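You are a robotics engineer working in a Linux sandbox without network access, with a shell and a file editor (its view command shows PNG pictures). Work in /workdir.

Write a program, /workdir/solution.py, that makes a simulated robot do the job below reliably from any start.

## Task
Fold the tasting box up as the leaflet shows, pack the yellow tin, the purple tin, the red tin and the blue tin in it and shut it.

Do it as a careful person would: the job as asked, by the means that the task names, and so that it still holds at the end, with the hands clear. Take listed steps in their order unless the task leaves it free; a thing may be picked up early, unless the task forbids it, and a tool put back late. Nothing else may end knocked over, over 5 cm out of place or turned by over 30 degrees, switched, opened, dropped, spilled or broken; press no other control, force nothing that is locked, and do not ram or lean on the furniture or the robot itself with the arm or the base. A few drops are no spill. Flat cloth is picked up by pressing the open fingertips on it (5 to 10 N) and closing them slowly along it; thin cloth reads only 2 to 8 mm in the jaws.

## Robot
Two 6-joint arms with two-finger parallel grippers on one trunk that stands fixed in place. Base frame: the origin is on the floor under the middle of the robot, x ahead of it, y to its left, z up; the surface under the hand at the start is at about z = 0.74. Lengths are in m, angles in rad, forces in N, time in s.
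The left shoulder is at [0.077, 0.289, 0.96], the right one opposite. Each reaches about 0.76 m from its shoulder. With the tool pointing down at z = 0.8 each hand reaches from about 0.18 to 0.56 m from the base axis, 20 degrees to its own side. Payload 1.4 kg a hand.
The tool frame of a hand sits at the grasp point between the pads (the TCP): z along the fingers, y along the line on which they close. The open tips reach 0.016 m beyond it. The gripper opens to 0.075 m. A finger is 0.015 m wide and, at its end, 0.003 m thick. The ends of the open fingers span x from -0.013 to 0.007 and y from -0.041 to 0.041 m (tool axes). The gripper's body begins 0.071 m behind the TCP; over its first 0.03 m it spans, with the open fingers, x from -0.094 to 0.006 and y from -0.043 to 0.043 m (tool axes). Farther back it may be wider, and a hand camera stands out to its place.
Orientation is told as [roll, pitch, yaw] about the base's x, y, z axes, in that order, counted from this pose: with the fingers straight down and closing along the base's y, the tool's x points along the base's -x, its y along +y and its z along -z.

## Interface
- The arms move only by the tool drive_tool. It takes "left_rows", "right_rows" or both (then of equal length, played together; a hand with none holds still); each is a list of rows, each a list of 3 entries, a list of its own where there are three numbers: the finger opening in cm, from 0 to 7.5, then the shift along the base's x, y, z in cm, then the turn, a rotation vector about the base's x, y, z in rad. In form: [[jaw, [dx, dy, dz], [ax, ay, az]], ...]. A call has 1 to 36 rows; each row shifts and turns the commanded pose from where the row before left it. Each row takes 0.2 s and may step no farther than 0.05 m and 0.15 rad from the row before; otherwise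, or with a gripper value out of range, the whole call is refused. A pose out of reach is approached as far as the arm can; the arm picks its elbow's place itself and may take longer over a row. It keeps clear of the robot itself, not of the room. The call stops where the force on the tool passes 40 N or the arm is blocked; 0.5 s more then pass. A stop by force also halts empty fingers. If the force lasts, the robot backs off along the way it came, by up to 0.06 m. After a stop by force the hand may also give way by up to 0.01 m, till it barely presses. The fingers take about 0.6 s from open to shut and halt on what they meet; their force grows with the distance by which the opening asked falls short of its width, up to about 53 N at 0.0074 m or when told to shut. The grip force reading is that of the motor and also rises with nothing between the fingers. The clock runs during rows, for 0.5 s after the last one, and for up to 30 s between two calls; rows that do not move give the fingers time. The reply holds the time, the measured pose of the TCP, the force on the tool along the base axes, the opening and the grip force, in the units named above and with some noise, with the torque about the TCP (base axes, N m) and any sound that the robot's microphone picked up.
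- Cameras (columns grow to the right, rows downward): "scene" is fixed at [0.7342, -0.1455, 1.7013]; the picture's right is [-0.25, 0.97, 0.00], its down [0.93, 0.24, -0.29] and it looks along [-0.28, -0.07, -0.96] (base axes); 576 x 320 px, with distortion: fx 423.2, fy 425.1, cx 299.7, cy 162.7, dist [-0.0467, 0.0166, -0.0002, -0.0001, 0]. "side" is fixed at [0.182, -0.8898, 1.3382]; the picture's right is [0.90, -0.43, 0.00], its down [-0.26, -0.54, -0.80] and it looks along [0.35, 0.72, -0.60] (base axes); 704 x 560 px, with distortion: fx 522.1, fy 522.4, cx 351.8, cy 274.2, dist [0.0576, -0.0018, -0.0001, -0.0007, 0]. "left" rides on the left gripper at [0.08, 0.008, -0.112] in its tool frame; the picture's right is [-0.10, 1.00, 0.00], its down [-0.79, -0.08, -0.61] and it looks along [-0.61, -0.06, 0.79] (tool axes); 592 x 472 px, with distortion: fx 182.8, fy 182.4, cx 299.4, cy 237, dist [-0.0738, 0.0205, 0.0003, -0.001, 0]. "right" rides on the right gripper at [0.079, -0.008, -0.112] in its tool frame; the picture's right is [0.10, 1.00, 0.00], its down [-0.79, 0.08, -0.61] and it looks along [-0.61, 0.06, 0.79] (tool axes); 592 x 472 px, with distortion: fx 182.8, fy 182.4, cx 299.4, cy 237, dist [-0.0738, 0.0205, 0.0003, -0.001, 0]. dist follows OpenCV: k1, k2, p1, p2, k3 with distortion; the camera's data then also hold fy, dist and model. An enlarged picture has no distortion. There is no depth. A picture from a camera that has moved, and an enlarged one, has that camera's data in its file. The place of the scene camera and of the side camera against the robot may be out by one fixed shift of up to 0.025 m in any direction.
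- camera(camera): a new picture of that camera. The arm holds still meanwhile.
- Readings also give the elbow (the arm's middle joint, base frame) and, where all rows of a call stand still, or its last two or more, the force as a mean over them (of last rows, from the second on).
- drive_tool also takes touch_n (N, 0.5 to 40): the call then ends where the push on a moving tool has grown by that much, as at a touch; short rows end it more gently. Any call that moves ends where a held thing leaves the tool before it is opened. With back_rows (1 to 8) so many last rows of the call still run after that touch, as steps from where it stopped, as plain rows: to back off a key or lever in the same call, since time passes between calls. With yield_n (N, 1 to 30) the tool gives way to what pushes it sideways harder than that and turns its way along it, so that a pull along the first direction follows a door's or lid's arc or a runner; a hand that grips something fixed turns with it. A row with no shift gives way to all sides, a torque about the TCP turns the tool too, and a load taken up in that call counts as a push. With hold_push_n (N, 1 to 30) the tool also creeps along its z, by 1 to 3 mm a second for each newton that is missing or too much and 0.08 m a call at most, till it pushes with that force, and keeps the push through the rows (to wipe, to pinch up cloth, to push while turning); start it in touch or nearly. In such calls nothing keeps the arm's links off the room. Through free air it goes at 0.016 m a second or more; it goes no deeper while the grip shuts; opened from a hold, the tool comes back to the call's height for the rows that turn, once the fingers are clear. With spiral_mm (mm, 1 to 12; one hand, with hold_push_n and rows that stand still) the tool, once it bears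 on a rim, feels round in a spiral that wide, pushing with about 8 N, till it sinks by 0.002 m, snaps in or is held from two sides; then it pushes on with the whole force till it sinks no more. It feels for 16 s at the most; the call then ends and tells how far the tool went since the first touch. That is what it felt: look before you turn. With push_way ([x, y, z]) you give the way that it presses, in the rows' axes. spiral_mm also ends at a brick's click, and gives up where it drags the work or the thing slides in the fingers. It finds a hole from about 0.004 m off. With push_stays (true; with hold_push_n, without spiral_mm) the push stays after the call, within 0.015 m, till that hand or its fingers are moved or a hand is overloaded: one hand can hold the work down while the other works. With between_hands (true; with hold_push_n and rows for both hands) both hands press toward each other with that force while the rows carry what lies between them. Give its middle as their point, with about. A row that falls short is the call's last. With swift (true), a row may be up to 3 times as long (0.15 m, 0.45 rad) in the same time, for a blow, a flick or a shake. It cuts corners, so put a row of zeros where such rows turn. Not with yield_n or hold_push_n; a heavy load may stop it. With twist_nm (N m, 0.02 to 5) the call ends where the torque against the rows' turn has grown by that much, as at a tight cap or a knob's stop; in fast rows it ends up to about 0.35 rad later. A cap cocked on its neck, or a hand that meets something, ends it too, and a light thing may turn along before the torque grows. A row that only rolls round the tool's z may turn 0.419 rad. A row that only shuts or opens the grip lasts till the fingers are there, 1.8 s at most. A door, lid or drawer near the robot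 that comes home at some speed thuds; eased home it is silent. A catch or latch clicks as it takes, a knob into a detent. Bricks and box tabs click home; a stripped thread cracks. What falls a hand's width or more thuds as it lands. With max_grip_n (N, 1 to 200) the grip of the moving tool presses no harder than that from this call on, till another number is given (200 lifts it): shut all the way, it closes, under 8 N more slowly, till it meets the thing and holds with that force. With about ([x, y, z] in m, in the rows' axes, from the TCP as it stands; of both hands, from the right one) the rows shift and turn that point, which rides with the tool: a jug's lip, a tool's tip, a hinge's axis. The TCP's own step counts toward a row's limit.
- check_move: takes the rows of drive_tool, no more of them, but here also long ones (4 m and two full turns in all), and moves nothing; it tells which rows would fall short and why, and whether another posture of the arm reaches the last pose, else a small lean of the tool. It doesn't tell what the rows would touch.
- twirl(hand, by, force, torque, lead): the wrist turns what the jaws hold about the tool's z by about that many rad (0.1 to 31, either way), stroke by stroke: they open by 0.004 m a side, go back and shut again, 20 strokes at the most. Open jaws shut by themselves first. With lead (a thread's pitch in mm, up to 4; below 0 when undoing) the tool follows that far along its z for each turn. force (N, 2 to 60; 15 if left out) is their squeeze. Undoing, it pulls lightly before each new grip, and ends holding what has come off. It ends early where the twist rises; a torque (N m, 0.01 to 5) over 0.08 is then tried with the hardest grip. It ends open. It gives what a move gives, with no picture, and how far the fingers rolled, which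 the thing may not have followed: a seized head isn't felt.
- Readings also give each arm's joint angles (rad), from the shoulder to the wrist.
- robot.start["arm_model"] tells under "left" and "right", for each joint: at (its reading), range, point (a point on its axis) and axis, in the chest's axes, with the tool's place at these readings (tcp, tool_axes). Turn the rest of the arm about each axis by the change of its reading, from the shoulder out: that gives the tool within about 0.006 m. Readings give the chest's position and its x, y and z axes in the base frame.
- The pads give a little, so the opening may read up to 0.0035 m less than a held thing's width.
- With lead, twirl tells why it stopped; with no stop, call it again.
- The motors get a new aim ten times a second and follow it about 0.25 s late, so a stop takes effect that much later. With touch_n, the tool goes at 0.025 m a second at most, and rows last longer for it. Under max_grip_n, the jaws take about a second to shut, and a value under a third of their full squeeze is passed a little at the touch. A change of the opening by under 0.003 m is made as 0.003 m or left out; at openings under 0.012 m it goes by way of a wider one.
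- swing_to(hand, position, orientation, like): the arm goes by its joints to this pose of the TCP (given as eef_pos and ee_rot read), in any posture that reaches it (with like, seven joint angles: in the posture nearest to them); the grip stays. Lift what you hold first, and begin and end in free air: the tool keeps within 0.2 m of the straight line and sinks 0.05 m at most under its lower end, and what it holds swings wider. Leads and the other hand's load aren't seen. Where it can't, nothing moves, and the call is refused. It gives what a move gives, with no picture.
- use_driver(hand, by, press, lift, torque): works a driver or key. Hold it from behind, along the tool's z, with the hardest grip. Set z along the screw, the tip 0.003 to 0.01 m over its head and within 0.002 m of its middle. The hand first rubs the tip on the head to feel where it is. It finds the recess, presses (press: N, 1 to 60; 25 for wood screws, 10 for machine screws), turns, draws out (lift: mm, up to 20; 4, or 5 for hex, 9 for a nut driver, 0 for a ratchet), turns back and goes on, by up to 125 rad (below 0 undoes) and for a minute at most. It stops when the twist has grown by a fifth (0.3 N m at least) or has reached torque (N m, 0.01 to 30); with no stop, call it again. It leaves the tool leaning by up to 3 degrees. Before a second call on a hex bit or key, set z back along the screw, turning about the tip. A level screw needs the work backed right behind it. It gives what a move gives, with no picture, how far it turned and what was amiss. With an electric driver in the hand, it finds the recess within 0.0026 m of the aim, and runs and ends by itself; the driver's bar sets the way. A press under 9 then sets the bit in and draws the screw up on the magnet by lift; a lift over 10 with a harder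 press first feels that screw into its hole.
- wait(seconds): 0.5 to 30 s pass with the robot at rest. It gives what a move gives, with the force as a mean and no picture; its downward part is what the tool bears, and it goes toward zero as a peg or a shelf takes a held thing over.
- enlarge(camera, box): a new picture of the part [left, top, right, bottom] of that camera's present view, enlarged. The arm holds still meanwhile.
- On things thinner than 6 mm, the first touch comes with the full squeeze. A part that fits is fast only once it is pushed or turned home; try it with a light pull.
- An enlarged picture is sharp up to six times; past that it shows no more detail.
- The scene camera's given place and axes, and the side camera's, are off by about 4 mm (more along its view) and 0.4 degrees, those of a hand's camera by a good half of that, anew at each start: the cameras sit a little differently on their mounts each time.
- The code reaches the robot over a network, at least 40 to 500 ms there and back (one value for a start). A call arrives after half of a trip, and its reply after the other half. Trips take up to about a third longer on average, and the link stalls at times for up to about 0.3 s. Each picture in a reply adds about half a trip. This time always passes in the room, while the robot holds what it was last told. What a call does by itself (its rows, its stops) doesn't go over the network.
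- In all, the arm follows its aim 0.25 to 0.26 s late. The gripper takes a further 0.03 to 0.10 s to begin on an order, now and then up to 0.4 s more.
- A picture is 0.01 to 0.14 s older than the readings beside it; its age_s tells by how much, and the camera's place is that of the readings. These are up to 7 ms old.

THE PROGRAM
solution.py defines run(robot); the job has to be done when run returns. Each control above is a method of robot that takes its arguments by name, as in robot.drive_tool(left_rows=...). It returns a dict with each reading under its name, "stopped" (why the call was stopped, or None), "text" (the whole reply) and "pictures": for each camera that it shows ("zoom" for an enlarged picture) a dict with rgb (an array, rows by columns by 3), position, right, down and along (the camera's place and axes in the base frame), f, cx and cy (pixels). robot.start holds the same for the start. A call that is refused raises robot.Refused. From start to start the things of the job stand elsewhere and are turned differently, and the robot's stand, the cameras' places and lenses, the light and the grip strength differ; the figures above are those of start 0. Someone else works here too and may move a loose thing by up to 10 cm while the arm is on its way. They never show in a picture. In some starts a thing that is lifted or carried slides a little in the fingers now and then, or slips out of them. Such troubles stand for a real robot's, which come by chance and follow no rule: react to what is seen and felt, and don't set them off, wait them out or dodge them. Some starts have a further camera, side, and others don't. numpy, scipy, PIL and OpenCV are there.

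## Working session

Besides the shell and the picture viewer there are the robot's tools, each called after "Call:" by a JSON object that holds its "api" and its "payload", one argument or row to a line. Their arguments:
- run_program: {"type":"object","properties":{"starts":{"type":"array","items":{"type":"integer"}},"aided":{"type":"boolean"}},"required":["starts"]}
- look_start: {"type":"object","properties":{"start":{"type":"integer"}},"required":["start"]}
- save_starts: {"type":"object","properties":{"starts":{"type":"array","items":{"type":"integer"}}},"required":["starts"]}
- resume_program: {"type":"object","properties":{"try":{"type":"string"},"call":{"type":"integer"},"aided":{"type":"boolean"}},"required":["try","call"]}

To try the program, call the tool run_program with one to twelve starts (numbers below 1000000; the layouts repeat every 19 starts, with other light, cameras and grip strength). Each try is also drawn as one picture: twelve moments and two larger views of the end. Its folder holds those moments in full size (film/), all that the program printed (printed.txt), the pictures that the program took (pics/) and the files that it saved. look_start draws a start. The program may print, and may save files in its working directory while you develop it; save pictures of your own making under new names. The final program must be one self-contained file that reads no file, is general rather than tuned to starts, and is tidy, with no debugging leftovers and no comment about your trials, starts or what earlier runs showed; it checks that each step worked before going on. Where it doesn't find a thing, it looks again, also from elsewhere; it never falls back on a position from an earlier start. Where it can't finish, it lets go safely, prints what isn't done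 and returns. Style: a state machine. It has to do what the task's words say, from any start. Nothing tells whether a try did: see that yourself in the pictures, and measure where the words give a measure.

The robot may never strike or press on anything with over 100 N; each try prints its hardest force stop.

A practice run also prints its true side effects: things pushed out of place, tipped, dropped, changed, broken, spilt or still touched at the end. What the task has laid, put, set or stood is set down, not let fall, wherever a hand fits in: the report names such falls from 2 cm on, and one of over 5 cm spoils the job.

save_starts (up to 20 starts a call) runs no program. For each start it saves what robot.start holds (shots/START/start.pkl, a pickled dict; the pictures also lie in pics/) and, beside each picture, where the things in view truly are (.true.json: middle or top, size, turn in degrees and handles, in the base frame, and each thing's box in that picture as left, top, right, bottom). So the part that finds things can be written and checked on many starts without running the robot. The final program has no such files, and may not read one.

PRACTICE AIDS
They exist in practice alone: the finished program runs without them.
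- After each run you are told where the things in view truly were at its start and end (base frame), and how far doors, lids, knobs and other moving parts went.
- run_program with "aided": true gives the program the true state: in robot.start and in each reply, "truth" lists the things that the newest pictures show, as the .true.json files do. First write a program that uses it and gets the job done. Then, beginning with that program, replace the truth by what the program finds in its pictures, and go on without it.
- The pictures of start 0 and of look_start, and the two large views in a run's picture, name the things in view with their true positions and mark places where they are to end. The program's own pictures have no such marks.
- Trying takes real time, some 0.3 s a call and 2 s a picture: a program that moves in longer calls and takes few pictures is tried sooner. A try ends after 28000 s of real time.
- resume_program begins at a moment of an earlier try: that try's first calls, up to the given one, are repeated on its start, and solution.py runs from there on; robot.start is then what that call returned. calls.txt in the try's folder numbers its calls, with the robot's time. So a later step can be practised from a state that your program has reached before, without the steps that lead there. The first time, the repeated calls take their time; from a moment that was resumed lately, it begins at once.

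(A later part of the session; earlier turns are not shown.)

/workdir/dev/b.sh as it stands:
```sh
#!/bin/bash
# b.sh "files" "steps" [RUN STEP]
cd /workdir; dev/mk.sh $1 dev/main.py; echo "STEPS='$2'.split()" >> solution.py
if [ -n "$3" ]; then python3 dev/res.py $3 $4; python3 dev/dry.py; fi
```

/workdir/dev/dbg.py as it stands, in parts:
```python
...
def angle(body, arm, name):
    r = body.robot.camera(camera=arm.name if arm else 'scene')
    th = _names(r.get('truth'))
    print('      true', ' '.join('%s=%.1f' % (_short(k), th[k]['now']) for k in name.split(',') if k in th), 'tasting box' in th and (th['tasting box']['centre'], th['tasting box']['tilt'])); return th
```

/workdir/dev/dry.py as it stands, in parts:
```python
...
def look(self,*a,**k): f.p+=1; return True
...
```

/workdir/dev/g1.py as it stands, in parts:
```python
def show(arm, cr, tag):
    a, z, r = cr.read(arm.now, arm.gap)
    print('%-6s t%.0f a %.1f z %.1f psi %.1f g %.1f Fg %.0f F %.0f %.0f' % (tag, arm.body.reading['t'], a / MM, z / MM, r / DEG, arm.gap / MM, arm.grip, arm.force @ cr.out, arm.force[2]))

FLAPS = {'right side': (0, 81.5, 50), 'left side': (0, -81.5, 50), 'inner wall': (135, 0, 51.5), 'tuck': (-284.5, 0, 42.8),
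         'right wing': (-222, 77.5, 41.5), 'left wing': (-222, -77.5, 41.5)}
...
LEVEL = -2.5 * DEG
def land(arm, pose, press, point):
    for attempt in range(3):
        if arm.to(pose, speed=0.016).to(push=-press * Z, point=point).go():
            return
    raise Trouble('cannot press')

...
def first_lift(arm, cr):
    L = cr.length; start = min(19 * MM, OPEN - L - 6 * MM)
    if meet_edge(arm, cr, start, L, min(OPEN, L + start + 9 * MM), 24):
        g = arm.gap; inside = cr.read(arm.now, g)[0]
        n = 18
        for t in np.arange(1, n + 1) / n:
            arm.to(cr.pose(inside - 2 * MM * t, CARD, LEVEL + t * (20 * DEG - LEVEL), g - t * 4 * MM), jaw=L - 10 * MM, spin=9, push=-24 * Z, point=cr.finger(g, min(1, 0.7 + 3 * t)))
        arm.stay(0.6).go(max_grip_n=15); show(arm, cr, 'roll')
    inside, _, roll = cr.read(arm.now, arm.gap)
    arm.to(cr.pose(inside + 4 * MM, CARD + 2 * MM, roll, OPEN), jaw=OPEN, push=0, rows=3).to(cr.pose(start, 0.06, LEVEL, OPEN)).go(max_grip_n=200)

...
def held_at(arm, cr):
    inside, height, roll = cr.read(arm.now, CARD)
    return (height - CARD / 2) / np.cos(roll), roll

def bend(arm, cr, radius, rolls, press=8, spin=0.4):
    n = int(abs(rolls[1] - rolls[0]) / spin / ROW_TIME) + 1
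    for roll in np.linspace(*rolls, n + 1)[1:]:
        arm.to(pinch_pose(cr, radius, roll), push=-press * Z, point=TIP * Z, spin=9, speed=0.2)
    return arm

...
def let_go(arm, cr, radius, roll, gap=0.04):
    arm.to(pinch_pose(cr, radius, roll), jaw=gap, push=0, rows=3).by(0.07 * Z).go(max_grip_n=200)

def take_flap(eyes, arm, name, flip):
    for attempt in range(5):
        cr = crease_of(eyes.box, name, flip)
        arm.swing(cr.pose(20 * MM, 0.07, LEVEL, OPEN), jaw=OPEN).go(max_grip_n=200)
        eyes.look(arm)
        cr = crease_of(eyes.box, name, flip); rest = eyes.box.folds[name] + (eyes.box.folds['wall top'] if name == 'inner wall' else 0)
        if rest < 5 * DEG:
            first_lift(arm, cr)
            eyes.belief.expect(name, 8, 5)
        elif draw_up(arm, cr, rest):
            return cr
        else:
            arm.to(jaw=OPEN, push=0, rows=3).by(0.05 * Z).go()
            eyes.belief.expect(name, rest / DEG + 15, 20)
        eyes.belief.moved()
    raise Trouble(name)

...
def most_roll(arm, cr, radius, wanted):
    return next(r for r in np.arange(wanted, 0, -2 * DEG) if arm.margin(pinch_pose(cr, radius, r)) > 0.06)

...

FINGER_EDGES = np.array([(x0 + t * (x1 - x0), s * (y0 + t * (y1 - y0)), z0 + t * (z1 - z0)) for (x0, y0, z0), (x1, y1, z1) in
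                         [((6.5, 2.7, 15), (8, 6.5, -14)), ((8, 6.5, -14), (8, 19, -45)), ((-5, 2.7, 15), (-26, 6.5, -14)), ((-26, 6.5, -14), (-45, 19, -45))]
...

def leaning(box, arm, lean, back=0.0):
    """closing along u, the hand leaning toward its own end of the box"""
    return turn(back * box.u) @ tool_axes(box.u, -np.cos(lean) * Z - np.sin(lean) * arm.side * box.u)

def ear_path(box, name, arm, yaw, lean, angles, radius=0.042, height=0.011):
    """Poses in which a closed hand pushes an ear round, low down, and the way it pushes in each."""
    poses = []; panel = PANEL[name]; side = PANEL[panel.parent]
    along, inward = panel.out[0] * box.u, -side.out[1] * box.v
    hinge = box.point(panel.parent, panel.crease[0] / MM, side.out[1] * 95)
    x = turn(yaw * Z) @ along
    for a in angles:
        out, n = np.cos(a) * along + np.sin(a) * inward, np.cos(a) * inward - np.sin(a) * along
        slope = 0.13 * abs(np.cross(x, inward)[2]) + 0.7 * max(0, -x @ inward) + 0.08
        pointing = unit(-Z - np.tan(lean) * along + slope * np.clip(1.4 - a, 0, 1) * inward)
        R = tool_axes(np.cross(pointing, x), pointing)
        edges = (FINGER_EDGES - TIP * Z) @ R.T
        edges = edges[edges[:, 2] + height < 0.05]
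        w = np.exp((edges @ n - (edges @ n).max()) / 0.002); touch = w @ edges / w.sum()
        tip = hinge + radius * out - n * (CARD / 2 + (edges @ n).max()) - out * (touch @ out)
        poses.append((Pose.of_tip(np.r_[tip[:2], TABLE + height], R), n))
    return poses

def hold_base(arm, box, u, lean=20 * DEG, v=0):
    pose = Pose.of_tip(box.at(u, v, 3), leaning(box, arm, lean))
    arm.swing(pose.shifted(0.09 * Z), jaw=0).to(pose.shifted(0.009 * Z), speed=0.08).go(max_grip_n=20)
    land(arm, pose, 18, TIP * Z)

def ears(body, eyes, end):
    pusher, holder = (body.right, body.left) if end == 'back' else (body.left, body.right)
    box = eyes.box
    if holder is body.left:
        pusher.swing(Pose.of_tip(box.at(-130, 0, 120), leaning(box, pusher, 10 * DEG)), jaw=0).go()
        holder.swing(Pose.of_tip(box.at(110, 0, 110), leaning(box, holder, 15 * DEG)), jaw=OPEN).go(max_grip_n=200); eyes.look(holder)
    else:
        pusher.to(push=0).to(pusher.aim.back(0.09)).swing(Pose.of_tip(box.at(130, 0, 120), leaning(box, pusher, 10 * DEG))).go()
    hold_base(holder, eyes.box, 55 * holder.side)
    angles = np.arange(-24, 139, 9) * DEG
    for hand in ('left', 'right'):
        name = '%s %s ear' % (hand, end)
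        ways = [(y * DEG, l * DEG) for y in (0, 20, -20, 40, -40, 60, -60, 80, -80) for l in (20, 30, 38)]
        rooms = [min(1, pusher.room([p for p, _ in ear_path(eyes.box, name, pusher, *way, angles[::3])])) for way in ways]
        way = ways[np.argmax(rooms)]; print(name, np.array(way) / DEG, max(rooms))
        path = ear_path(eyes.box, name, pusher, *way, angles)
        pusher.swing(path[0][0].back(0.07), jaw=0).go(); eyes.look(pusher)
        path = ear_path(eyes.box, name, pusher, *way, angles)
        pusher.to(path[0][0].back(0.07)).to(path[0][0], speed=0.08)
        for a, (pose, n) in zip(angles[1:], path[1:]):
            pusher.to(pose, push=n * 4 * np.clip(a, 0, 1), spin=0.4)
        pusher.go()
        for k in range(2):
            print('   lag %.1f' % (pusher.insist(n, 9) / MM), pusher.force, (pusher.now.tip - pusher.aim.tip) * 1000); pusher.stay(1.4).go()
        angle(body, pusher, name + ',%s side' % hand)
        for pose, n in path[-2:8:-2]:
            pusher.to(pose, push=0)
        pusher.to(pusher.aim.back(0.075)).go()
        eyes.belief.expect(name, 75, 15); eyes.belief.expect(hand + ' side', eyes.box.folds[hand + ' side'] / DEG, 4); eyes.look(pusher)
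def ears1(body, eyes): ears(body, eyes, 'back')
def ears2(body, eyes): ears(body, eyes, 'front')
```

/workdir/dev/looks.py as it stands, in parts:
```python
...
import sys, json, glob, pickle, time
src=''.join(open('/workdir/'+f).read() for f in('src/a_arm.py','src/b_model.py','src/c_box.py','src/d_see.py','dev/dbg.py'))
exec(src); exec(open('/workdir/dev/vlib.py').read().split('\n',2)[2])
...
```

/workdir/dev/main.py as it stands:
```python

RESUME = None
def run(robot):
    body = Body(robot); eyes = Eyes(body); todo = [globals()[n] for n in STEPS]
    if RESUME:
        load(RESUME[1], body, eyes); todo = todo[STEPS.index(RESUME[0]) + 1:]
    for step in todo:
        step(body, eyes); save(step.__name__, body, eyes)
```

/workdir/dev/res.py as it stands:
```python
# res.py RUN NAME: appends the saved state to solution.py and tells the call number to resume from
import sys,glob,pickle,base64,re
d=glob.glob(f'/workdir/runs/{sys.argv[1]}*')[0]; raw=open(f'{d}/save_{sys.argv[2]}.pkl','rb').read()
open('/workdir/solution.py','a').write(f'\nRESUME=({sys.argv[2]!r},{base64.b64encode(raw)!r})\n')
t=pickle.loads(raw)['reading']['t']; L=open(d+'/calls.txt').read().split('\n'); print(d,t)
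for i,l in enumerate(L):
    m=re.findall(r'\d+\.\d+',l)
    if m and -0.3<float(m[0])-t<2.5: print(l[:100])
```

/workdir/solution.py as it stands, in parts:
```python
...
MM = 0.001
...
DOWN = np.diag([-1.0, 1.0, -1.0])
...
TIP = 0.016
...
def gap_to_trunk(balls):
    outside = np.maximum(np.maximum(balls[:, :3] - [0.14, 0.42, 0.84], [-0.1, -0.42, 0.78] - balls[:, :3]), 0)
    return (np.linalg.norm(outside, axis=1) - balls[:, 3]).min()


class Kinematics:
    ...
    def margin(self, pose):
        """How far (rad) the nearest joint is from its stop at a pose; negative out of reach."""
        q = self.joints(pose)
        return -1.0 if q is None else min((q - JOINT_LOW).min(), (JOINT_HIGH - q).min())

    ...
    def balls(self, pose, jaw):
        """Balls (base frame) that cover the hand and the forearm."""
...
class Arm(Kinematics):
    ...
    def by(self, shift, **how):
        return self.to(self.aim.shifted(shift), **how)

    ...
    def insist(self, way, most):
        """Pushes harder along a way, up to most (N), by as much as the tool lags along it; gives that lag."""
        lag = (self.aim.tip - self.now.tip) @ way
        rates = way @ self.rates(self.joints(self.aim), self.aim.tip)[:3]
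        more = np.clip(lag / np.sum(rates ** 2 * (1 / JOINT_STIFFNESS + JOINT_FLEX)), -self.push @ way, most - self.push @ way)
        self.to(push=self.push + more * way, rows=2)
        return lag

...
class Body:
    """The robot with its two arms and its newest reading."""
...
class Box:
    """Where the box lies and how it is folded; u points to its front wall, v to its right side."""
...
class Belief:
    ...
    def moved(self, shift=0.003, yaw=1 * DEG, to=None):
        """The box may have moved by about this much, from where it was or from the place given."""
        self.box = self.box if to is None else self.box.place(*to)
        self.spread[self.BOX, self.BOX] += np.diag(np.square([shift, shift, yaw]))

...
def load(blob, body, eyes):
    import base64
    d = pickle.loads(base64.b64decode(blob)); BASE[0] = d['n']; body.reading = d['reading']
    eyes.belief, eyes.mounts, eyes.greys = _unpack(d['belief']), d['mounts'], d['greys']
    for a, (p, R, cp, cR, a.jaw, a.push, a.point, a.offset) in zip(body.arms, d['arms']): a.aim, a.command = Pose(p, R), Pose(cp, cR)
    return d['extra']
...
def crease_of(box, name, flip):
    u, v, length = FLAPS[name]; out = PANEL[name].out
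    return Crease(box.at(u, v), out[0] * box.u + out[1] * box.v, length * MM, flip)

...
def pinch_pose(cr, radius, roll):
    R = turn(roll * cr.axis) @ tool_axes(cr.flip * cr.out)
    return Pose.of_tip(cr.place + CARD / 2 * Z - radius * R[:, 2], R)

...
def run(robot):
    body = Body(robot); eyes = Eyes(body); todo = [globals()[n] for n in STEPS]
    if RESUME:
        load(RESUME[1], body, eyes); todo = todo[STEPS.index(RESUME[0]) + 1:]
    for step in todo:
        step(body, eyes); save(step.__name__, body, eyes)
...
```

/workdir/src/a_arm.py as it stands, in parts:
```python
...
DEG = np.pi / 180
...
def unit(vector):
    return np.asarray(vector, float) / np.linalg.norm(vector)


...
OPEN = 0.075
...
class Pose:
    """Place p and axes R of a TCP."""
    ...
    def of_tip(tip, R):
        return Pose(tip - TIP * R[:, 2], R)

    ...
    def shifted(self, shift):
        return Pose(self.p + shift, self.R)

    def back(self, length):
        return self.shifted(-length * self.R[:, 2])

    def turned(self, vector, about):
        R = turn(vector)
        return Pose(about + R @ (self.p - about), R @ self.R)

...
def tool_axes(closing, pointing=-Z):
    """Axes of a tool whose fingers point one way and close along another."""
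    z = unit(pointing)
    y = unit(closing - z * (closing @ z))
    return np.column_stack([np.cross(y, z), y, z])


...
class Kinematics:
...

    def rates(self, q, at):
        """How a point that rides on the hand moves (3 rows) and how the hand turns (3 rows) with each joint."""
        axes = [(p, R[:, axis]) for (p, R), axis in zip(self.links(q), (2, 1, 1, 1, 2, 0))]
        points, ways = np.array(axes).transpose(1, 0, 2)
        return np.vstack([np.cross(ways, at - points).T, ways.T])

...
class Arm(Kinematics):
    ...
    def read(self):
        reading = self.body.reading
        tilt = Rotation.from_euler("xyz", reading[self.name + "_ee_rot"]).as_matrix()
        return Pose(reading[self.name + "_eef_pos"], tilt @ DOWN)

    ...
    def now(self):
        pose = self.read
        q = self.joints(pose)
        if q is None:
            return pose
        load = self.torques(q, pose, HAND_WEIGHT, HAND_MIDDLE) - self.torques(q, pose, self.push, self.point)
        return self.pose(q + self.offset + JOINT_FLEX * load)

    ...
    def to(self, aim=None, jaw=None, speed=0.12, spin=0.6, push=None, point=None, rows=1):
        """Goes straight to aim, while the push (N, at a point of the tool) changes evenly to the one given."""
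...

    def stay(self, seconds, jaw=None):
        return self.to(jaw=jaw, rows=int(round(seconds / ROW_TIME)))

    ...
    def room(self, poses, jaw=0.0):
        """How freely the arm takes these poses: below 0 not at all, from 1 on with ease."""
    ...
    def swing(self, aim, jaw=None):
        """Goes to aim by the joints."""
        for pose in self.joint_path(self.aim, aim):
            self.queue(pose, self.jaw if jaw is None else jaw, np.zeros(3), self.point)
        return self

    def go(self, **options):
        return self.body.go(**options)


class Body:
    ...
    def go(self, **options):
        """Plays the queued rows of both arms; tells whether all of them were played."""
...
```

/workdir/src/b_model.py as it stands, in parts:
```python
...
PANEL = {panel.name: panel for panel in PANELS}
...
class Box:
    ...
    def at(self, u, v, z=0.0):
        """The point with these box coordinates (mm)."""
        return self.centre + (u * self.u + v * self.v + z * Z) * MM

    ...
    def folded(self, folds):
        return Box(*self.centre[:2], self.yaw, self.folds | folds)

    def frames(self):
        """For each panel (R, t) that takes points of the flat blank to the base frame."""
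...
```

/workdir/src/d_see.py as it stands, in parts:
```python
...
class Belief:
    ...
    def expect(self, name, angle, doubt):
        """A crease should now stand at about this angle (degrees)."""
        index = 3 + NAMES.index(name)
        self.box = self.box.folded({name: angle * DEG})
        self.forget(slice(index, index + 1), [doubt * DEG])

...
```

```bash
cd /workdir && python3 - <<'EOF'
s=open('dev/g1.py').read()
a=s.index('FINGER_EDGES'); b=s.index('def leaning')
s=s[:a]+s[b:]
a=s.index('def ear_path'); b=s.index('def hold_base')
s=s[:a]+'''def ear_pose(box, name, angle, flip, lean):
    """The pose of a hand that holds an ear at this angle by its top edge; it leans toward the ear's end by lean."""
    panel = PANEL[name]; up = PANEL[panel.parent].out
    F, t = box.folded({name: angle}).frames()[name]
    tip = panel.crease + (0.031 - 0.018 * np.tan(lean)) * panel.out + 0.005 * up
    return Pose.of_tip(F @ tip + t, F @ tool_axes(flip * Z, -up - np.tan(lean) * panel.out))

'''+s[b:]
a=s.index('def ears(')
s=s[:a]+'''def ears(body, eyes, end):
    pusher, holder = (body.right, body.left) if end == 'back' else (body.left, body.right)
    box = eyes.box
    if holder is body.left:
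        pusher.swing(Pose.of_tip(box.at(-130, 0, 120), leaning(box, pusher, 10 * DEG)), jaw=0).go()
        holder.swing(Pose.of_tip(box.at(110, 0, 110), leaning(box, holder, 15 * DEG)), jaw=OPEN).go(max_grip_n=200); eyes.look(holder)
    else:
        pusher.to(push=0).to(pusher.aim.back(0.09)).swing(Pose.of_tip(box.at(130, 0, 120), leaning(box, pusher, 10 * DEG))).go()
    hold_base(holder, eyes.box, 55 * holder.side, 35 * DEG)
    for hand in ('left', 'right'):
        name = '%s %s ear' % (hand, end); top = 132 * DEG
        def path(first, flip, leans, count=8):
            box = eyes.box.folded({hand + ' side': min(84 * DEG, eyes.box.folds[hand + ' side'] + 3 * DEG)})
            return [ear_pose(box, name, a, flip, leans) for a in np.linspace(first, top, count)]
        ways = [(f * DEG, flip, l * DEG) for f in (0, 15, 30, 40) for l in (0, 12, -12, 24) for flip in (1, -1)]
        rooms = [min(1, pusher.room([path(*way)[0].back(0.045)] + path(*way), 0.02)) - abs(way[0]) / 2 for way in ways]
        way = ways[np.argmax(rooms)]; print(name, way[0] / DEG, way[1], way[2] / DEG, max(rooms))
        def start():
            return Pose.of_tip(ear_pose(eyes.box, name, eyes.box.folds[name] + way[0] / 4, *way[1:]).tip, path(*way)[0].R)
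        pusher.swing(start().back(0.045), jaw=0.035).go(max_grip_n=200); eyes.look(pusher)
        pusher.to(start().back(0.045)).to(start(), speed=0.06).go()
        poses = path(*way, 22)
        pusher.to(poses[0], jaw=0, rows=5).go(max_grip_n=25); print('   pinch', pusher.gap, pusher.grip, pusher.force)
        for pose in poses[1:]:
            pusher.to(pose)
        pusher.stay(3).go(); print('   top', pusher.gap, pusher.force, (pusher.now.tip - pusher.aim.tip) * 1000)
        angle(body, pusher, name + ',%s side' % hand)
        for a in np.linspace(top, 82 * DEG, 7)[1:]:
            pusher.to(ear_pose(eyes.box, name, a, *way[1:]), spin=0.7)
        pusher.stay(0.4, jaw=0.03).to(pusher.aim.back(0.06)).go(max_grip_n=200)
        eyes.belief.expect(name, 78, 10); eyes.belief.expect(hand + ' side', eyes.box.folds[hand + ' side'] / DEG, 4); eyes.look(holder)
def ears1(body, eyes): ears(body, eyes, 'back')
def ears2(body, eyes): ears(body, eyes, 'front')
'''
open('dev/g1.py','w').write(s)
EOF
dev/b.sh dev/g1.py "begin side1 side2 ears1 ears2" 031 side2
```

```text
/workdir/runs/031_start7 113.0
63 113.0 s drive_tool
64 113.2 s camera
left back ear 0.0 1 0.0 1.0
   pinch 0.003 10 [ 1.3  1.8 -0.6]
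   top 0.003 [ 1.3  1.8 -0.6] [-0.06  -0.032 -0.001]
right back ear 0.0 1 0.0 1.0
   pinch 0.003 10 [ 1.3  1.8 -0.6]
   top 0.003 [ 1.3  1.8 -0.6] [-0.055 -0.054 -0.001]
SAVED ears1 t158.6
left front ear 0.0 -1 0.0 -5.1

dry: calls 17 pics 7 t 166Traceback (most recent call last):
  File "/workdir/dev/dry.py", line 29, in <module>
    with contextlib.redirect_stdout(o): g['run'](f)
                                        ~~~~~~~~^^^
  File "<string>", line 1109, in run
  File "<string>", line 1101, in ears2
  File "<string>", line 1088, in ears
  File "<string>", line 299, in swing
  File "<string>", line 293, in joint_path
Trouble: the left arm cannot reach there
```

```bash
cd /workdir && cat > dev/feas2.py <<'EOF'
exec(open('/workdir/solution.py').read().split('RESUME=(')[0])
class S: start=pickle.load(open('/workdir/shots/7/start.pkl','rb'))
body=Body(S); L,R=body.arms
def m(arm,poses,jaw=0.02): return min(min((arm.margin(p)-0.02)/0.2,(gap_to_trunk(arm.balls(p,jaw))-0.026)/0.02) for p in poses)
def ear(box,name,arm):
    b=box.folded({'left side':84*DEG,'right side':84*DEG})
    return max(m(arm,[ear_pose(b,name,f*DEG,flip,l*DEG).back(0.04)]+[ear_pose(b,name,a*DEG,flip,l*DEG) for a in np.linspace(f,132,5)]) for f in(0,30) for l in(0,15,-15) for flip in(1,-1))
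def flap(box,name,arm,top):
    out=[]
    for flip in(1,-1):
        cr=crease_of(box,name,flip); out.append(m(arm,[cr.pose(0.02,0.05,0,OPEN),cr.pose(0.02,0.003,0,OPEN),cr.pose(0.015,0.003,20*DEG,0.065)]+[pinch_pose(cr,cr.length-0.008,r*DEG) for r in (0,top)],0.06))
    return max(out)
for yaw in (75,90,105):
  for x in (0.33,0.36,0.39):
    for y in (-0.14,-0.10,-0.06,-0.02):
        b=Box(x,y,yaw*DEG)
        v=[ear(b,'left front ear',L),ear(b,'right front ear',L),ear(b,'left back ear',R),ear(b,'right back ear',R),flap(b,'left side',R,45),flap(b,'right side',R,40),flap(b,'inner wall',R,45),flap(b,'tuck',R,30),flap(b,'left wing',R,30),flap(b,'right wing',R,30)]
        print(yaw,x,y,' '.join('%4.1f'%min(a,1) if a>-3 else '  --' for a in v))
print('lfe rfe lbe rbe ls rs iw tuck lw rw')
EOF
python3 dev/feas2.py
```

```text
75 0.33 -0.14   --  1.0  1.0  1.0  1.0  0.7  1.0  0.2  1.0 -1.9
75 0.33 -0.1  1.0  1.0  1.0  1.0  1.0  0.7  1.0  0.2  1.0 -1.9
75 0.33 -0.06  1.0  1.0  1.0  1.0  1.0  0.7  1.0  0.2  1.0 -1.9
75 0.33 -0.02  1.0  1.0  1.0  0.7  1.0  0.7  0.8  0.2  1.0 -1.9
75 0.36 -0.14   --  1.0  1.0  1.0  1.0  0.8  1.0  1.0  1.0 -0.5
75 0.36 -0.1   --  1.0  1.0  1.0  1.0  0.7  1.0  1.0  1.0 -0.5
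75 0.36 -0.06  1.0  1.0  1.0  1.0  1.0  0.4  0.2  1.0  1.0 -0.5
75 0.36 -0.02  1.0  1.0  1.0  1.0  1.0 -0.1   --  1.0  1.0 -0.5
75 0.39 -0.14   --  1.0  1.0  1.0  1.0  0.2  1.0  1.0  1.0  1.0
75 0.39 -0.1   --  1.0  1.0  1.0  1.0 -0.0 -0.4  1.0  1.0  1.0
75 0.39 -0.06   --  1.0  1.0  1.0  1.0 -0.4 -0.0  1.0  1.0  1.0
75 0.39 -0.02  1.0  1.0  1.0  1.0 -0.6   --   --  1.0  1.0  1.0
90 0.33 -0.14  0.4  0.5  1.0  1.0  1.0  0.4  1.0  1.0  1.0  0.6
90 0.33 -0.1  1.0  1.0  1.0  1.0  1.0  0.4  1.0  1.0  1.0  0.6
90 0.33 -0.06  1.0  1.0  1.0  1.0  1.0  0.4  1.0  1.0  1.0  0.6
90 0.33 -0.02  1.0  1.0  1.0  1.0  1.0 -0.1 -0.5  1.0  1.0  0.6
90 0.36 -0.14   --  0.4  1.0  1.0  1.0  0.4  1.0  1.0  1.0  1.0
90 0.36 -0.1  1.0  1.0  1.0  1.0  1.0  0.2  1.0  1.0  1.0  1.0
90 0.36 -0.06  1.0  1.0  1.0  1.0  1.0 -0.3  0.5  1.0  1.0  1.0
90 0.36 -0.02  1.0  1.0  1.0  1.0  1.0 -1.0 -0.7  1.0  1.0  1.0
90 0.39 -0.14   --  0.7  1.0  1.0  1.0  0.0  1.0  1.0  1.0  1.0
90 0.39 -0.1   --  1.0  1.0  1.0  1.0 -0.5  1.0  1.0  1.0  1.0
90 0.39 -0.06  1.0  1.0  1.0  1.0  1.0 -1.2 -1.4  1.0  1.0  1.0
90 0.39 -0.02  1.0  1.0  1.0  1.0 -0.6 -1.6 -1.0  1.0  1.0  1.0
105 0.33 -0.14  1.0 -1.3  1.0  1.0  1.0  0.7  1.0  1.0  1.0  1.0
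105 0.33 -0.1  1.0 -1.0  1.0  1.0  1.0  0.6  1.0  1.0  1.0  1.0
105 0.33 -0.06  1.0 -0.5  1.0  1.0  1.0 -0.1  1.0  1.0  1.0  1.0
105 0.33 -0.02  1.0  0.0  1.0  1.0  1.0 -0.6  1.0  1.0  1.0  1.0
105 0.36 -0.14  0.6 -1.5  1.0  1.0  1.0  0.5  1.0  1.0  1.0  1.0
105 0.36 -0.1  1.0 -0.6  1.0  1.0  1.0  0.2  1.0  1.0  1.0  1.0
105 0.36 -0.06  1.0 -0.1  1.0  1.0  1.0 -0.1  1.0  1.0  1.0  1.0
105 0.36 -0.02  1.0  0.4  1.0  1.0  0.9 -0.5 -2.3  1.0  1.0  1.0
105 0.39 -0.14   -- -1.1  1.0  1.0  1.0 -0.1  1.0  1.0  1.0  0.7
105 0.39 -0.1  1.0 -0.3  1.0  1.0  1.0 -0.4  1.0  1.0  1.0  1.0
105 0.39 -0.06  1.0  0.2  1.0  1.0  1.0 -0.7  0.8  1.0  1.0  0.9
105 0.39 -0.02  1.0  0.7  1.0  1.0  0.8 -1.3 -2.6  1.0  1.0  0.8
lfe rfe lbe rbe ls rs iw tuck lw rw
```

```bash
cd /workdir && sed -i 's/^WORK = .*/WORK = (0.35, -0.085, 88 * DEG)/' dev/g1.py && python3 - <<'EOF'
s=open('dev/g1.py').read()
s=s.replace("'inner wall': (135, 0, 51.5)","'inner wall': (134, 10, 52.5)")
s=s.replace("""            eyes.belief.expect(name, 8, 5)
""","""            eyes.belief.expect(name, 8, 5)
            if name == 'inner wall': eyes.belief.expect(name, 4, 5); eyes.belief.expect('wall top', 3, 1)
""")
open('dev/g1.py','w').write(s)
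EOF
cat > dev/g2.py <<'EOF'

def say(body, tag, arm):
    extra = [l for l in body.reading['text'].split('\n') if 'sound' in l or 'click' in l or 'heard' in l]
    print('%-7s t%.0f g %.1f Fg %.0f' % (tag, body.reading['t'], arm.gap / MM, arm.grip), 'F', np.round(arm.force), 'off', np.round((arm.now.tip - arm.aim.tip) * 1000), *extra)

def prefold(body, eyes):
    L, R = body.arms
    L.swing(Pose([0.26, 0.26, 0.92], DOWN), jaw=0); R.to(push=0).to(R.aim.back(0.05)).by(0.05 * Z).go()
    name = 'inner wall'
    cr = take_flap(eyes, R, name, 1); radius, roll = held_at(R, cr)
    top = most_roll(R, cr, radius, 48 * DEG)
    bend(R, cr, radius, (roll, top), 8).stay(5).go(max_grip_n=20); show(R, cr, 'over'); angle(body, R, 'inner wall,wall top,front wall')
    bend(R, cr, radius, (top, -10 * DEG), 2, 0.6); let_go(R, cr, radius, -10 * DEG)
    eyes.belief.moved(0.008, 3 * DEG); eyes.belief.expect(name, 37, 10); eyes.belief.expect('wall top', 37, 3)
    hold_base(R, eyes.box, -45, 35 * DEG)

def astride(box, inner, outer):
    """The pose and opening with the fingertips at these two places (u, z in mm) across the front wall."""
    a, b = box.at(inner[0], 0, inner[1]), box.at(outer[0], 0, outer[1])
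    return Pose.of_tip((a + b) / 2, tool_axes(b - a, np.cross(b - a, -box.v))), np.linalg.norm(b - a)

def raise_front(body, eyes):
    L, R = body.arms
    axes = leaning(eyes.box, L, 55 * DEG)
    L.swing(Pose.of_tip(eyes.box.at(175, 0, 60), axes), jaw=0).go(max_grip_n=20); eyes.look(L); box = eyes.box
    R.to(push=-25 * Z)
    L.to(Pose.of_tip(box.at(160, 0, 12), axes), speed=0.08).go()
    land(L, Pose.of_tip(box.at(152, 0, 2), axes), 3, TIP * Z); say(body, 'down', L)
    L.to(Pose.of_tip(box.at(116, 0, 2.5), axes), push=-2 * Z - 2 * box.u, speed=0.03).go(); say(body, 'wedge', L); angle(body, L, 'inner wall,wall top,front wall')
    for a in np.arange(15, 91, 7.5) * DEG:
        n = np.cos(a) * Z - np.sin(a) * box.u
        L.to(Pose.of_tip(box.at(81.5 + 36 * np.cos(a) + 3 * np.sin(a), 0, 1.5 + 36 * np.sin(a) - 3 * np.cos(a)), axes), push=n * (2 + 3 * a), speed=0.03)
    R.to(push=-25 * Z + 3 * box.u, rows=12); body.go(); say(body, 'up', L); angle(body, L, 'inner wall,wall top,front wall')
    L.insist(-box.u, 11); L.stay(4).go(); say(body, 'up', L); angle(body, L, 'inner wall,wall top,front wall,left front ear,right front ear,left side,right side')
    R.to(push=-25 * Z, rows=4)
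    L.to(Pose.of_tip(box.at(150, 0, 40), axes), push=0, speed=0.06).go()
    eyes.belief.moved(); eyes.belief.expect('front wall', 52, 10); eyes.look(L)

def roll_front(body, eyes):
    L, R = body.arms; box = eyes.box
    pose, gap = astride(box, (108, 100), (148, 42)); L.to(pose, jaw=gap).go(max_grip_n=200)
    R.to(push=-25 * Z + 3 * box.u, rows=5)
    pose, gap = astride(box, (52, 86), (85, 38)); L.to(pose, jaw=gap, push=-5 * box.u, speed=0.04).go(); say(body, 'push', L); angle(body, L, 'inner wall,wall top,front wall')
    for inner, outer, push in [((52, 66), (84, 38), (5, 2)), ((48, 52), (84, 38), (5, 5)), ((49, 40), (83.5, 35), (3, 6)), ((54, 29), (83.5, 29), (1, 6)), ((61, 20), (83, 20), (0, 4))]:
        pose, gap = astride(box, inner, outer); L.to(pose, jaw=gap, push=-push[0] * box.u - push[1] * Z, speed=0.03, spin=0.35).go(); say(body, 'roll', L); angle(body, L, 'inner wall,wall top,front wall')
    R.to(push=-20 * Z)
    pose, gap = astride(box, (73, 15), (83, 15)); L.to(pose, jaw=0, push=0, rows=8).go(max_grip_n=35); say(body, 'shut', L); angle(body, L, 'inner wall,wall top,front wall')
    L.stay(0.6, jaw=0.03).go(max_grip_n=200); say(body, 'open', L)
    L.to(L.aim.back(0.05)).to(Pose.of_tip(box.at(130, 0, 110), leaning(box, L, 15 * DEG))).go()
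    for n in ('front wall', 'wall top', 'inner wall', 'left side', 'right side', 'left front ear', 'right front ear'): eyes.belief.expect(n, 90, 3)
    eyes.look(L)
EOF
ST="begin side1 side2 ears1 ears2 prefold raise_front roll_front"
dev/b.sh "dev/g1.py dev/g2.py" "$ST"; python3 dev/res.py 031 side2 >/dev/null
sed -i 's/^        load(RESUME\[1\], body, eyes);/        load(RESUME[1], body, eyes); eyes.belief.moved(0,0,WORK); eyes.belief.expect("inner wall",10,1);/' solution.py; python3 dev/dry.py | grep -v '^   '; dev/b.sh "dev/g1.py dev/g2.py" "$ST"
```

```text
left back ear 0.0 1 0.0 1.0
right back ear 0.0 1 12.0 1.0
SAVED ears1 t158.6
left front ear 0.0 -1 12.0 1.0
right front ear 29.999999999999996 -1 12.0 0.7382006122008506
SAVED ears2 t202.3
over   t230 a 33.9 z 30.0 psi 48.0 g 3.0 Fg 10 F 2 -1
!! right [0.345 0.058 0.831] [-0.096  0.101  0.074] [ 0.866  1.253  0.395  1.631 -0.108  0.908]

dry: calls 44 pics 15 t 230Traceback (most recent call last):
  File "/workdir/dev/dry.py", line 29, in <module>
    with contextlib.redirect_stdout(o): g['run'](f)
                                        ~~~~~~~~^^^
  File "<string>", line 1161, in run
  File "<string>", line 1115, in prefold
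  File "<string>", line 1008, in let_go
  File "<string>", line 268, in by
  File "<string>", line 264, in to
  File "<string>", line 866, in _loud_queue
  File "<string>", line 247, in queue
  File "<string>", line 241, in loaded
Trouble: the right arm cannot reach there
```

```bash
cd /workdir && python3 - <<'EOF'
s=open('src/a_arm.py').read()
s=s.replace('''    def rates(self, q, at):''','''    def eased(self, pose):
        """The pose, with the hand leaned about its tip toward the shoulder as far as is needed to reach it."""
        axis = unit(np.cross(pose.tip - self.root, Z))
        leaned = (pose.turned(angle * axis, pose.tip) for angle in np.arange(0, 45, 3) * DEG)
        return next((each for each in leaned if self.margin(each) > 0.1), pose)

    def rates(self, q, at):''')
s=s.replace('''    def stay(self, seconds''','''    def rise(self, height, **how):
        return self.to(self.eased(self.aim.shifted(height * Z)), **how)

    def stay(self, seconds''')
open('src/a_arm.py','w').write(s)
s=open('dev/g1.py').read()
s=s.replace("push=0, rows=3).by(0.07 * Z).go(max_grip_n=200)","push=0, rows=3).rise(0.05).go(max_grip_n=200)")
s=s.replace("arm.swing(cr.pose(20 * MM, 0.07, LEVEL, OPEN), jaw=OPEN)","arm.swing(arm.eased(cr.pose(20 * MM, 0.07, LEVEL, OPEN)), jaw=OPEN)")
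s=s.replace(".to(cr.pose(start, 0.06, LEVEL, OPEN))",".to(arm.eased(cr.pose(start, 0.06, LEVEL, OPEN)))")
open('dev/g1.py','w').write(s)
s=open('dev/g2.py').read()
s=s.replace("(top, -10 * DEG), 2, 0.6); let_go(R, cr, radius, -10 * DEG)","(top, 0), 2, 0.6); let_go(R, cr, radius, 0, 0.05)")
open('dev/g2.py','w').write(s)
EOF
ST="begin side1 side2 ears1 ears2 prefold raise_front roll_front"
dev/b.sh "dev/g1.py dev/g2.py" "$ST"; python3 dev/res.py 031 side2 >/dev/null
sed -i 's/^        load(RESUME\[1\], body, eyes);/        load(RESUME[1], body, eyes); eyes.belief.moved(0,0,WORK); eyes.belief.expect("inner wall",10,1);/' solution.py; python3 dev/dry.py | grep -v '^   '; dev/b.sh "dev/g1.py dev/g2.py" "$ST"
```

```text
left back ear 0.0 1 0.0 1.0
right back ear 0.0 1 12.0 1.0
SAVED ears1 t158.6
left front ear 0.0 -1 12.0 1.0
right front ear 29.999999999999996 -1 12.0 0.7382006122008506
SAVED ears2 t202.3
over   t230 a 33.9 z 30.0 psi 48.0 g 3.0 Fg 10 F 2 -1
SAVED prefold t239.1
wedge   t246 g 3.0 Fg 10 F [ 1.  1. -0.] off [-0.  0. -0.]
up      t249 g 3.0 Fg 10 F [ 1.  1. -0.] off [-0. -0.  0.]
up      t254 g 3.0 Fg 10 F [ 1.  1. -0.] off [-0. -0.  0.]
SAVED raise_front t256.0
push    t259 g 58.2 Fg 10 F [ 1.  1. -0.] off [-0.  0.  0.]
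shut    t267 g 3.0 Fg 10 F [ 1.  1. -0.] off [-0.  0. -0.]
open    t268 g 30.0 Fg 10 F [ 1.  1. -0.] off [-0.  0. -0.]
SAVED roll_front t270.0

dry: calls 64 pics 28 t 270
```

Call:
{"api": "run_program", "payload": {
  "starts": [7],
  "aided": true
}}

```text
start 7: the program crashed; ended at 334 s after 164 calls; force stops 0; side effects: none; picture: runs/034_start7/film.png
truly, at the start (base frame, m): tasting box middle [0.398, -0.071, 0.741], turned 160.0 degrees; tin middle [0.63, 0.222, 0.756], turned 114.0 degrees; tasting box inside top [0.397, -0.072, 0.743], turned 160.0 degrees; tin middle [0.432, 0.213, 0.756], turned -101.0 degrees; tin middle [0.398, 0.382, 0.756], turned 32.0 degrees; tin middle [0.54, 0.317, 0.756], turned -172.0 degrees; tasting box right side middle [0.297, -0.034, 0.741], turned to -0.0 degrees (shut 90.0, open 0.0); tasting box right back ear middle [0.261, -0.134, 0.741], turned to 0.0 degrees (shut 90.0, open 0.0); tasting box right front ear middle [0.334, 0.067, 0.741], turned to -0.0 degrees (shut 90.0, open 0.0); tasting box back wall middle [0.361, -0.171, 0.741], turned to -0.0 degrees (shut 90.0, open 0.0); tasting box front wall middle [0.434, 0.03, 0.741], turned to -0.0 degrees (shut 90.0, open 0.0); tasting box right lid wing middle [0.235, -0.237, 0.741], turned to 0.0 degrees (shut 90.0, open 0.0); tasting box wall top middle [0.444, 0.056, 0.741], turned to -0.0 degrees (shut 90.0, open 0.0); tasting box inner wall middle [0.453, 0.083, 0.741], turned to -0.0 degrees (shut 90.0, open 0.0); tasting box lid middle [0.327, -0.267, 0.741], turned to -0.0 degrees (shut 90.0, open 0.0); tasting box left side middle [0.498, -0.107, 0.741], turned to -0.0 degrees (shut 90.0, open 0.0)
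truly, at the end (base frame, m): tasting box middle [0.361, -0.076, 0.742], turned -180.0 degrees; tin middle [0.63, 0.222, 0.756], turned 114.0 degrees; tasting box inside top [0.361, -0.078, 0.743], turned -180.0 degrees; tin middle [0.432, 0.213, 0.756], turned -101.0 degrees; tin middle [0.398, 0.382, 0.756], turned 32.0 degrees; tin middle [0.54, 0.317, 0.756], turned -172.0 degrees; tasting box inner wall middle [0.36, 0.087, 0.742], turned to -0.2 degrees (shut 90.0, open 0.0); tasting box wall top middle [0.36, 0.059, 0.742], turned to 0.5 degrees (shut 90.0, open 0.0); tasting box front wall middle [0.361, 0.031, 0.742], turned to -0.0 degrees (shut 90.0, open 0.0); tasting box right front ear middle [0.302, 0.01, 0.771], turned to 74.4 degrees (shut 90.0, open 0.0); tasting box left front ear middle [0.417, 0.01, 0.77], turned to 75.7 degrees (shut 90.0, open 0.0); tasting box right side middle [0.275, -0.077, 0.766], turned to 79.5 degrees (shut 90.0, open 0.0); tasting box left side middle [0.446, -0.076, 0.766], turned to 82.4 degrees (shut 90.0, open 0.0); tasting box right back ear middle [0.302, -0.162, 0.771], turned to 73.8 degrees (shut 90.0, open 0.0); tasting box left back ear middle [0.42, -0.163, 0.77], turned to 70.7 degrees (shut 90.0, open 0.0); tasting box back wall middle [0.362, -0.183, 0.741], turned to 0.0 degrees (shut 90.0, open 0.0)
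truly, parts that move: tasting box right side turns from 90 (shut) to 0 (open) degrees: -0 at the start, -0 to 138 on the way, 79.5 at the end; tasting box right back ear turns from 90 (shut) to 0 (open) degrees: 0 at the start, -4.7 to 131 on the way, 73.8 at the end; tasting box right front ear turns from 90 (shut) to 0 (open) degrees: -0 at the start, -4.5 to 131.8 on the way, 74.4 at the end; tasting box back wall turns from 90 (shut) to 0 (open) degrees: -0 at the start, -0.1 to 2 on the way, 0 at the end; tasting box front wall turns from 90 (shut) to 0 (open) degrees: -0 at the start, -1 to 1 on the way, -0 at the end; tasting box right lid wing turns from 90 (shut) to 0 (open) degrees: 0 at the start, 0 to 0 on the way, 0 at the end; tasting box wall top turns from 90 (shut) to 0 (open) degrees: -0 at the start, -0 to 14 on the way, 0.5 at the end; tasting box inner wall turns from 90 (shut) to 0 (open) degrees: -0 at the start, -0.3 to 14.2 on the way, -0.2 at the end
0.3]
   top 0.0027 [-0.8  2.8  1. ] [ 4.644 -2.638  3.18 ]
      true lfe=133.5 ls=91.7 ([0.359, -0.091, 0.744], 2)
  look17 r q0.61 0.347 -0.091 92 err -14 0 2 tilt 1 lfe=100~1/90
right front ear 29.999999999999996 -1 12.0 0.6761240182063981
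  look18 l q0.92 0.352 -0.091 90 err -9 -1 0 tilt 1 
   pinch 0.0092 1.1 [-0.6  2.2  3.5]
   top 0.0024 [-0.5  0.1  0.7] [ 2.174 -3.501  4.201]
      true rfe=131.8 rs=82.5 ([0.361, -0.091, 0.742], 0)
  look19 r q0.87 0.354 -0.089 91 err -7 2 -0 tilt 1 rfe=73~1/75 lfe=99~1/90
SAVED ears2 t257.1
  look20 r q0.84 0.354 -0.088 91 err -7 3 -0 tilt 0 ls=90~1/83 lfe=99~1/76
down   t267 a 13.6 z 1.7 psi -2.1 g 74.5 Fg 0 F -5 24
close  t268 a 9.7 z 2.8 psi -2.1 g 67.8 Fg 3 F 1 25
close  t269 a 8.2 z 3.1 psi -2.2 g 65.3 Fg 8 F 1 25
roll   t274 a 9.0 z 2.0 psi 18.5 g 62.6 Fg 9 F 0 26
  look21 r q0.82 0.354 -0.085 91 err -7 3 -0 tilt 0 iw=-1~2/-0 ls=89~1/83 lfe=99~1/76
down   t282 a 15.0 z 0.7 psi -2.4 g 74.0 Fg 0 F -4 24
close  t283 a 11.9 z 2.9 psi -2.4 g 69.4 Fg 2 F 1 25
close  t284 a 12.1 z 2.8 psi -2.5 g 67.8 Fg 12 F 2 25
roll   t289 a 12.5 z 1.8 psi 18.7 g 64.5 Fg 10 F 0 26
  look22 r q0.83 0.353 -0.083 91 err -8 2 -0 tilt 0 iw=-1~2/-0 ls=89~1/83 lfe=99~1/76
down   t297 a 13.0 z 0.9 psi -2.7 g 74.0 Fg 0 F -8 24
close  t298 a 10.8 z 2.0 psi -2.4 g 68.0 Fg 6 F 1 26
roll   t303 a 12.1 z 1.4 psi 18.1 g 64.3 Fg 11 F 0 25
  look23 r q0.83 0.353 -0.080 91 err -8 2 -0 tilt 0 iw=-2~2/-0 ls=89~1/83 lfe=99~1/76
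down   t310 a 14.4 z 0.9 psi -2.2 g 74.5 Fg 0 F -5 25
close  t312 a 11.6 z 2.8 psi -2.3 g 69.4 Fg 5 F -3 24
roll   t317 a 13.4 z 1.6 psi 18.2 g 65.1 Fg 10 F 1 25
  look24 r q0.83 0.354 -0.078 90 err -7 1 0 tilt 0 iw=-1~2/-0 ls=89~1/82 lfe=99~1/76
down   t324 a 13.4 z 1.0 psi -2.2 g 74.8 Fg 0 F 3 25
close  t326 a 9.7 z 2.7 psi -2.4 g 67.2 Fg 2 F -0 25
close  t327 a 10.2 z 2.4 psi -2.4 g 65.6 Fg 13 F -2 25
roll   t332 a 11.5 z 1.4 psi 18.3 g 64.0 Fg 11 F 0 25
Traceback (most recent call last):
  File "solution.py", line 1170, in run
    step(body, eyes); save(step.__name__, body, eyes)
    ~~~~^^^^^^^^^^^^
  File "solution.py", line 1121, in prefold
    cr = take_flap(eyes, R, name, 1); radius, roll = held_at(R, cr)
  File "solution.py", line 1035, in take_flap
    raise Trouble(name)
<run_path>.Trouble: inner wall
```

```bash
cd /workdir; d=$(ls -d runs/* | tail -1); echo $d; sed -n '/SAVED side2/,/SAVED prefold/p' $d/printed.txt | cut -c1-170
```

```text
runs/034_start7
SAVED side2 t145.6
  look11 l q0.93 0.339 -0.092 94 err -5 2 1 tilt 0 
left back ear 0.0 1 0.0 1.0
  look12 r q0.81 0.343 -0.100 93 err -1 -4 -0 tilt 0 ls=84~1/78
   pinch 0.0024 27.2 [ 0.  -0.2  1.8]
   top 0.0024 [0.2 1.8 0.9] [-3.651  3.878 -1.7  ]
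      true lbe=132.0 ls=82.6 ([0.344, -0.096, 0.741], 0)
  look13 l q0.80 0.340 -0.095 93 err -4 1 0 tilt 0 lbe=67~4/75
right back ear 0.0 1 0.0 1.0
  look14 r q0.90 0.340 -0.094 93 err -4 2 0 tilt 0 lbe=74~1/?
   pinch 0.0024 26.3 [-2.7 -1.2  1.4]
   top 0.0024 [ 0.9 -1.1  0.2] [-1.654  0.468 -5.047]
      true rbe=131.0 rs=83.2 ([0.344, -0.096, 0.742], 0)
  look15 l q0.88 0.339 -0.095 93 err -5 1 0 tilt 0 rbe=73~1/74
SAVED ears1 t204.2
left front ear 0.0 -1 12.0 1.0
  look16 l q0.88 0.343 -0.092 93 err -10 3 -0 tilt 0 ls=83~1/92
   pinch 0.0038 26.2 [-1.7  1.1  0.3]
   top 0.0027 [-0.8  2.8  1. ] [ 4.644 -2.638  3.18 ]
      true lfe=133.5 ls=91.7 ([0.359, -0.091, 0.744], 2)
  look17 r q0.61 0.347 -0.091 92 err -14 0 2 tilt 1 lfe=100~1/90
right front ear 29.999999999999996 -1 12.0 0.6761240182063981
  look18 l q0.92 0.352 -0.091 90 err -9 -1 0 tilt 1 
   pinch 0.0092 1.1 [-0.6  2.2  3.5]
   top 0.0024 [-0.5  0.1  0.7] [ 2.174 -3.501  4.201]
      true rfe=131.8 rs=82.5 ([0.361, -0.091, 0.742], 0)
  look19 r q0.87 0.354 -0.089 91 err -7 2 -0 tilt 1 rfe=73~1/75 lfe=99~1/90
SAVED ears2 t257.1
  look20 r q0.84 0.354 -0.088 91 err -7 3 -0 tilt 0 ls=90~1/83 lfe=99~1/76
down   t267 a 13.6 z 1.7 psi -2.1 g 74.5 Fg 0 F -5 24
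close  t268 a 9.7 z 2.8 psi -2.1 g 67.8 Fg 3 F 1 25
close  t269 a 8.2 z 3.1 psi -2.2 g 65.3 Fg 8 F 1 25
roll   t274 a 9.0 z 2.0 psi 18.5 g 62.6 Fg 9 F 0 26
  look21 r q0.82 0.354 -0.085 91 err -7 3 -0 tilt 0 iw=-1~2/-0 ls=89~1/83 lfe=99~1/76
down   t282 a 15.0 z 0.7 psi -2.4 g 74.0 Fg 0 F -4 24
close  t283 a 11.9 z 2.9 psi -2.4 g 69.4 Fg 2 F 1 25
close  t284 a 12.1 z 2.8 psi -2.5 g 67.8 Fg 12 F 2 25
roll   t289 a 12.5 z 1.8 psi 18.7 g 64.5 Fg 10 F 0 26
  look22 r q0.83 0.353 -0.083 91 err -8 2 -0 tilt 0 iw=-1~2/-0 ls=89~1/83 lfe=99~1/76
down   t297 a 13.0 z 0.9 psi -2.7 g 74.0 Fg 0 F -8 24
close  t298 a 10.8 z 2.0 psi -2.4 g 68.0 Fg 6 F 1 26
roll   t303 a 12.1 z 1.4 psi 18.1 g 64.3 Fg 11 F 0 25
  look23 r q0.83 0.353 -0.080 91 err -8 2 -0 tilt 0 iw=-2~2/-0 ls=89~1/83 lfe=99~1/76
down   t310 a 14.4 z 0.9 psi -2.2 g 74.5 Fg 0 F -5 25
close  t312 a 11.6 z 2.8 psi -2.3 g 69.4 Fg 5 F -3 24
roll   t317 a 13.4 z 1.6 psi 18.2 g 65.1 Fg 10 F 1 25
  look24 r q0.83 0.354 -0.078 90 err -7 1 0 tilt 0 iw=-1~2/-0 ls=89~1/82 lfe=99~1/76
down   t324 a 13.4 z 1.0 psi -2.2 g 74.8 Fg 0 F 3 25
close  t326 a 9.7 z 2.7 psi -2.4 g 67.2 Fg 2 F -0 25
close  t327 a 10.2 z 2.4 psi -2.4 g 65.6 Fg 13 F -2 25
roll   t332 a 11.5 z 1.4 psi 18.3 g 64.0 Fg 11 F 0 25
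Traceback (most recent call last):
  File "solution.py", line 1170, in run
    step(body, eyes); save(step.__name__, body, eyes)
    ~~~~^^^^^^^^^^^^
  File "solution.py", line 1121, in prefold
    cr = take_flap(eyes, R, name, 1); radius, roll = held_at(R, cr)
  File "solution.py", line 1035, in take_flap
    raise Trouble(name)
<run_path>.Trouble: inner wall
```

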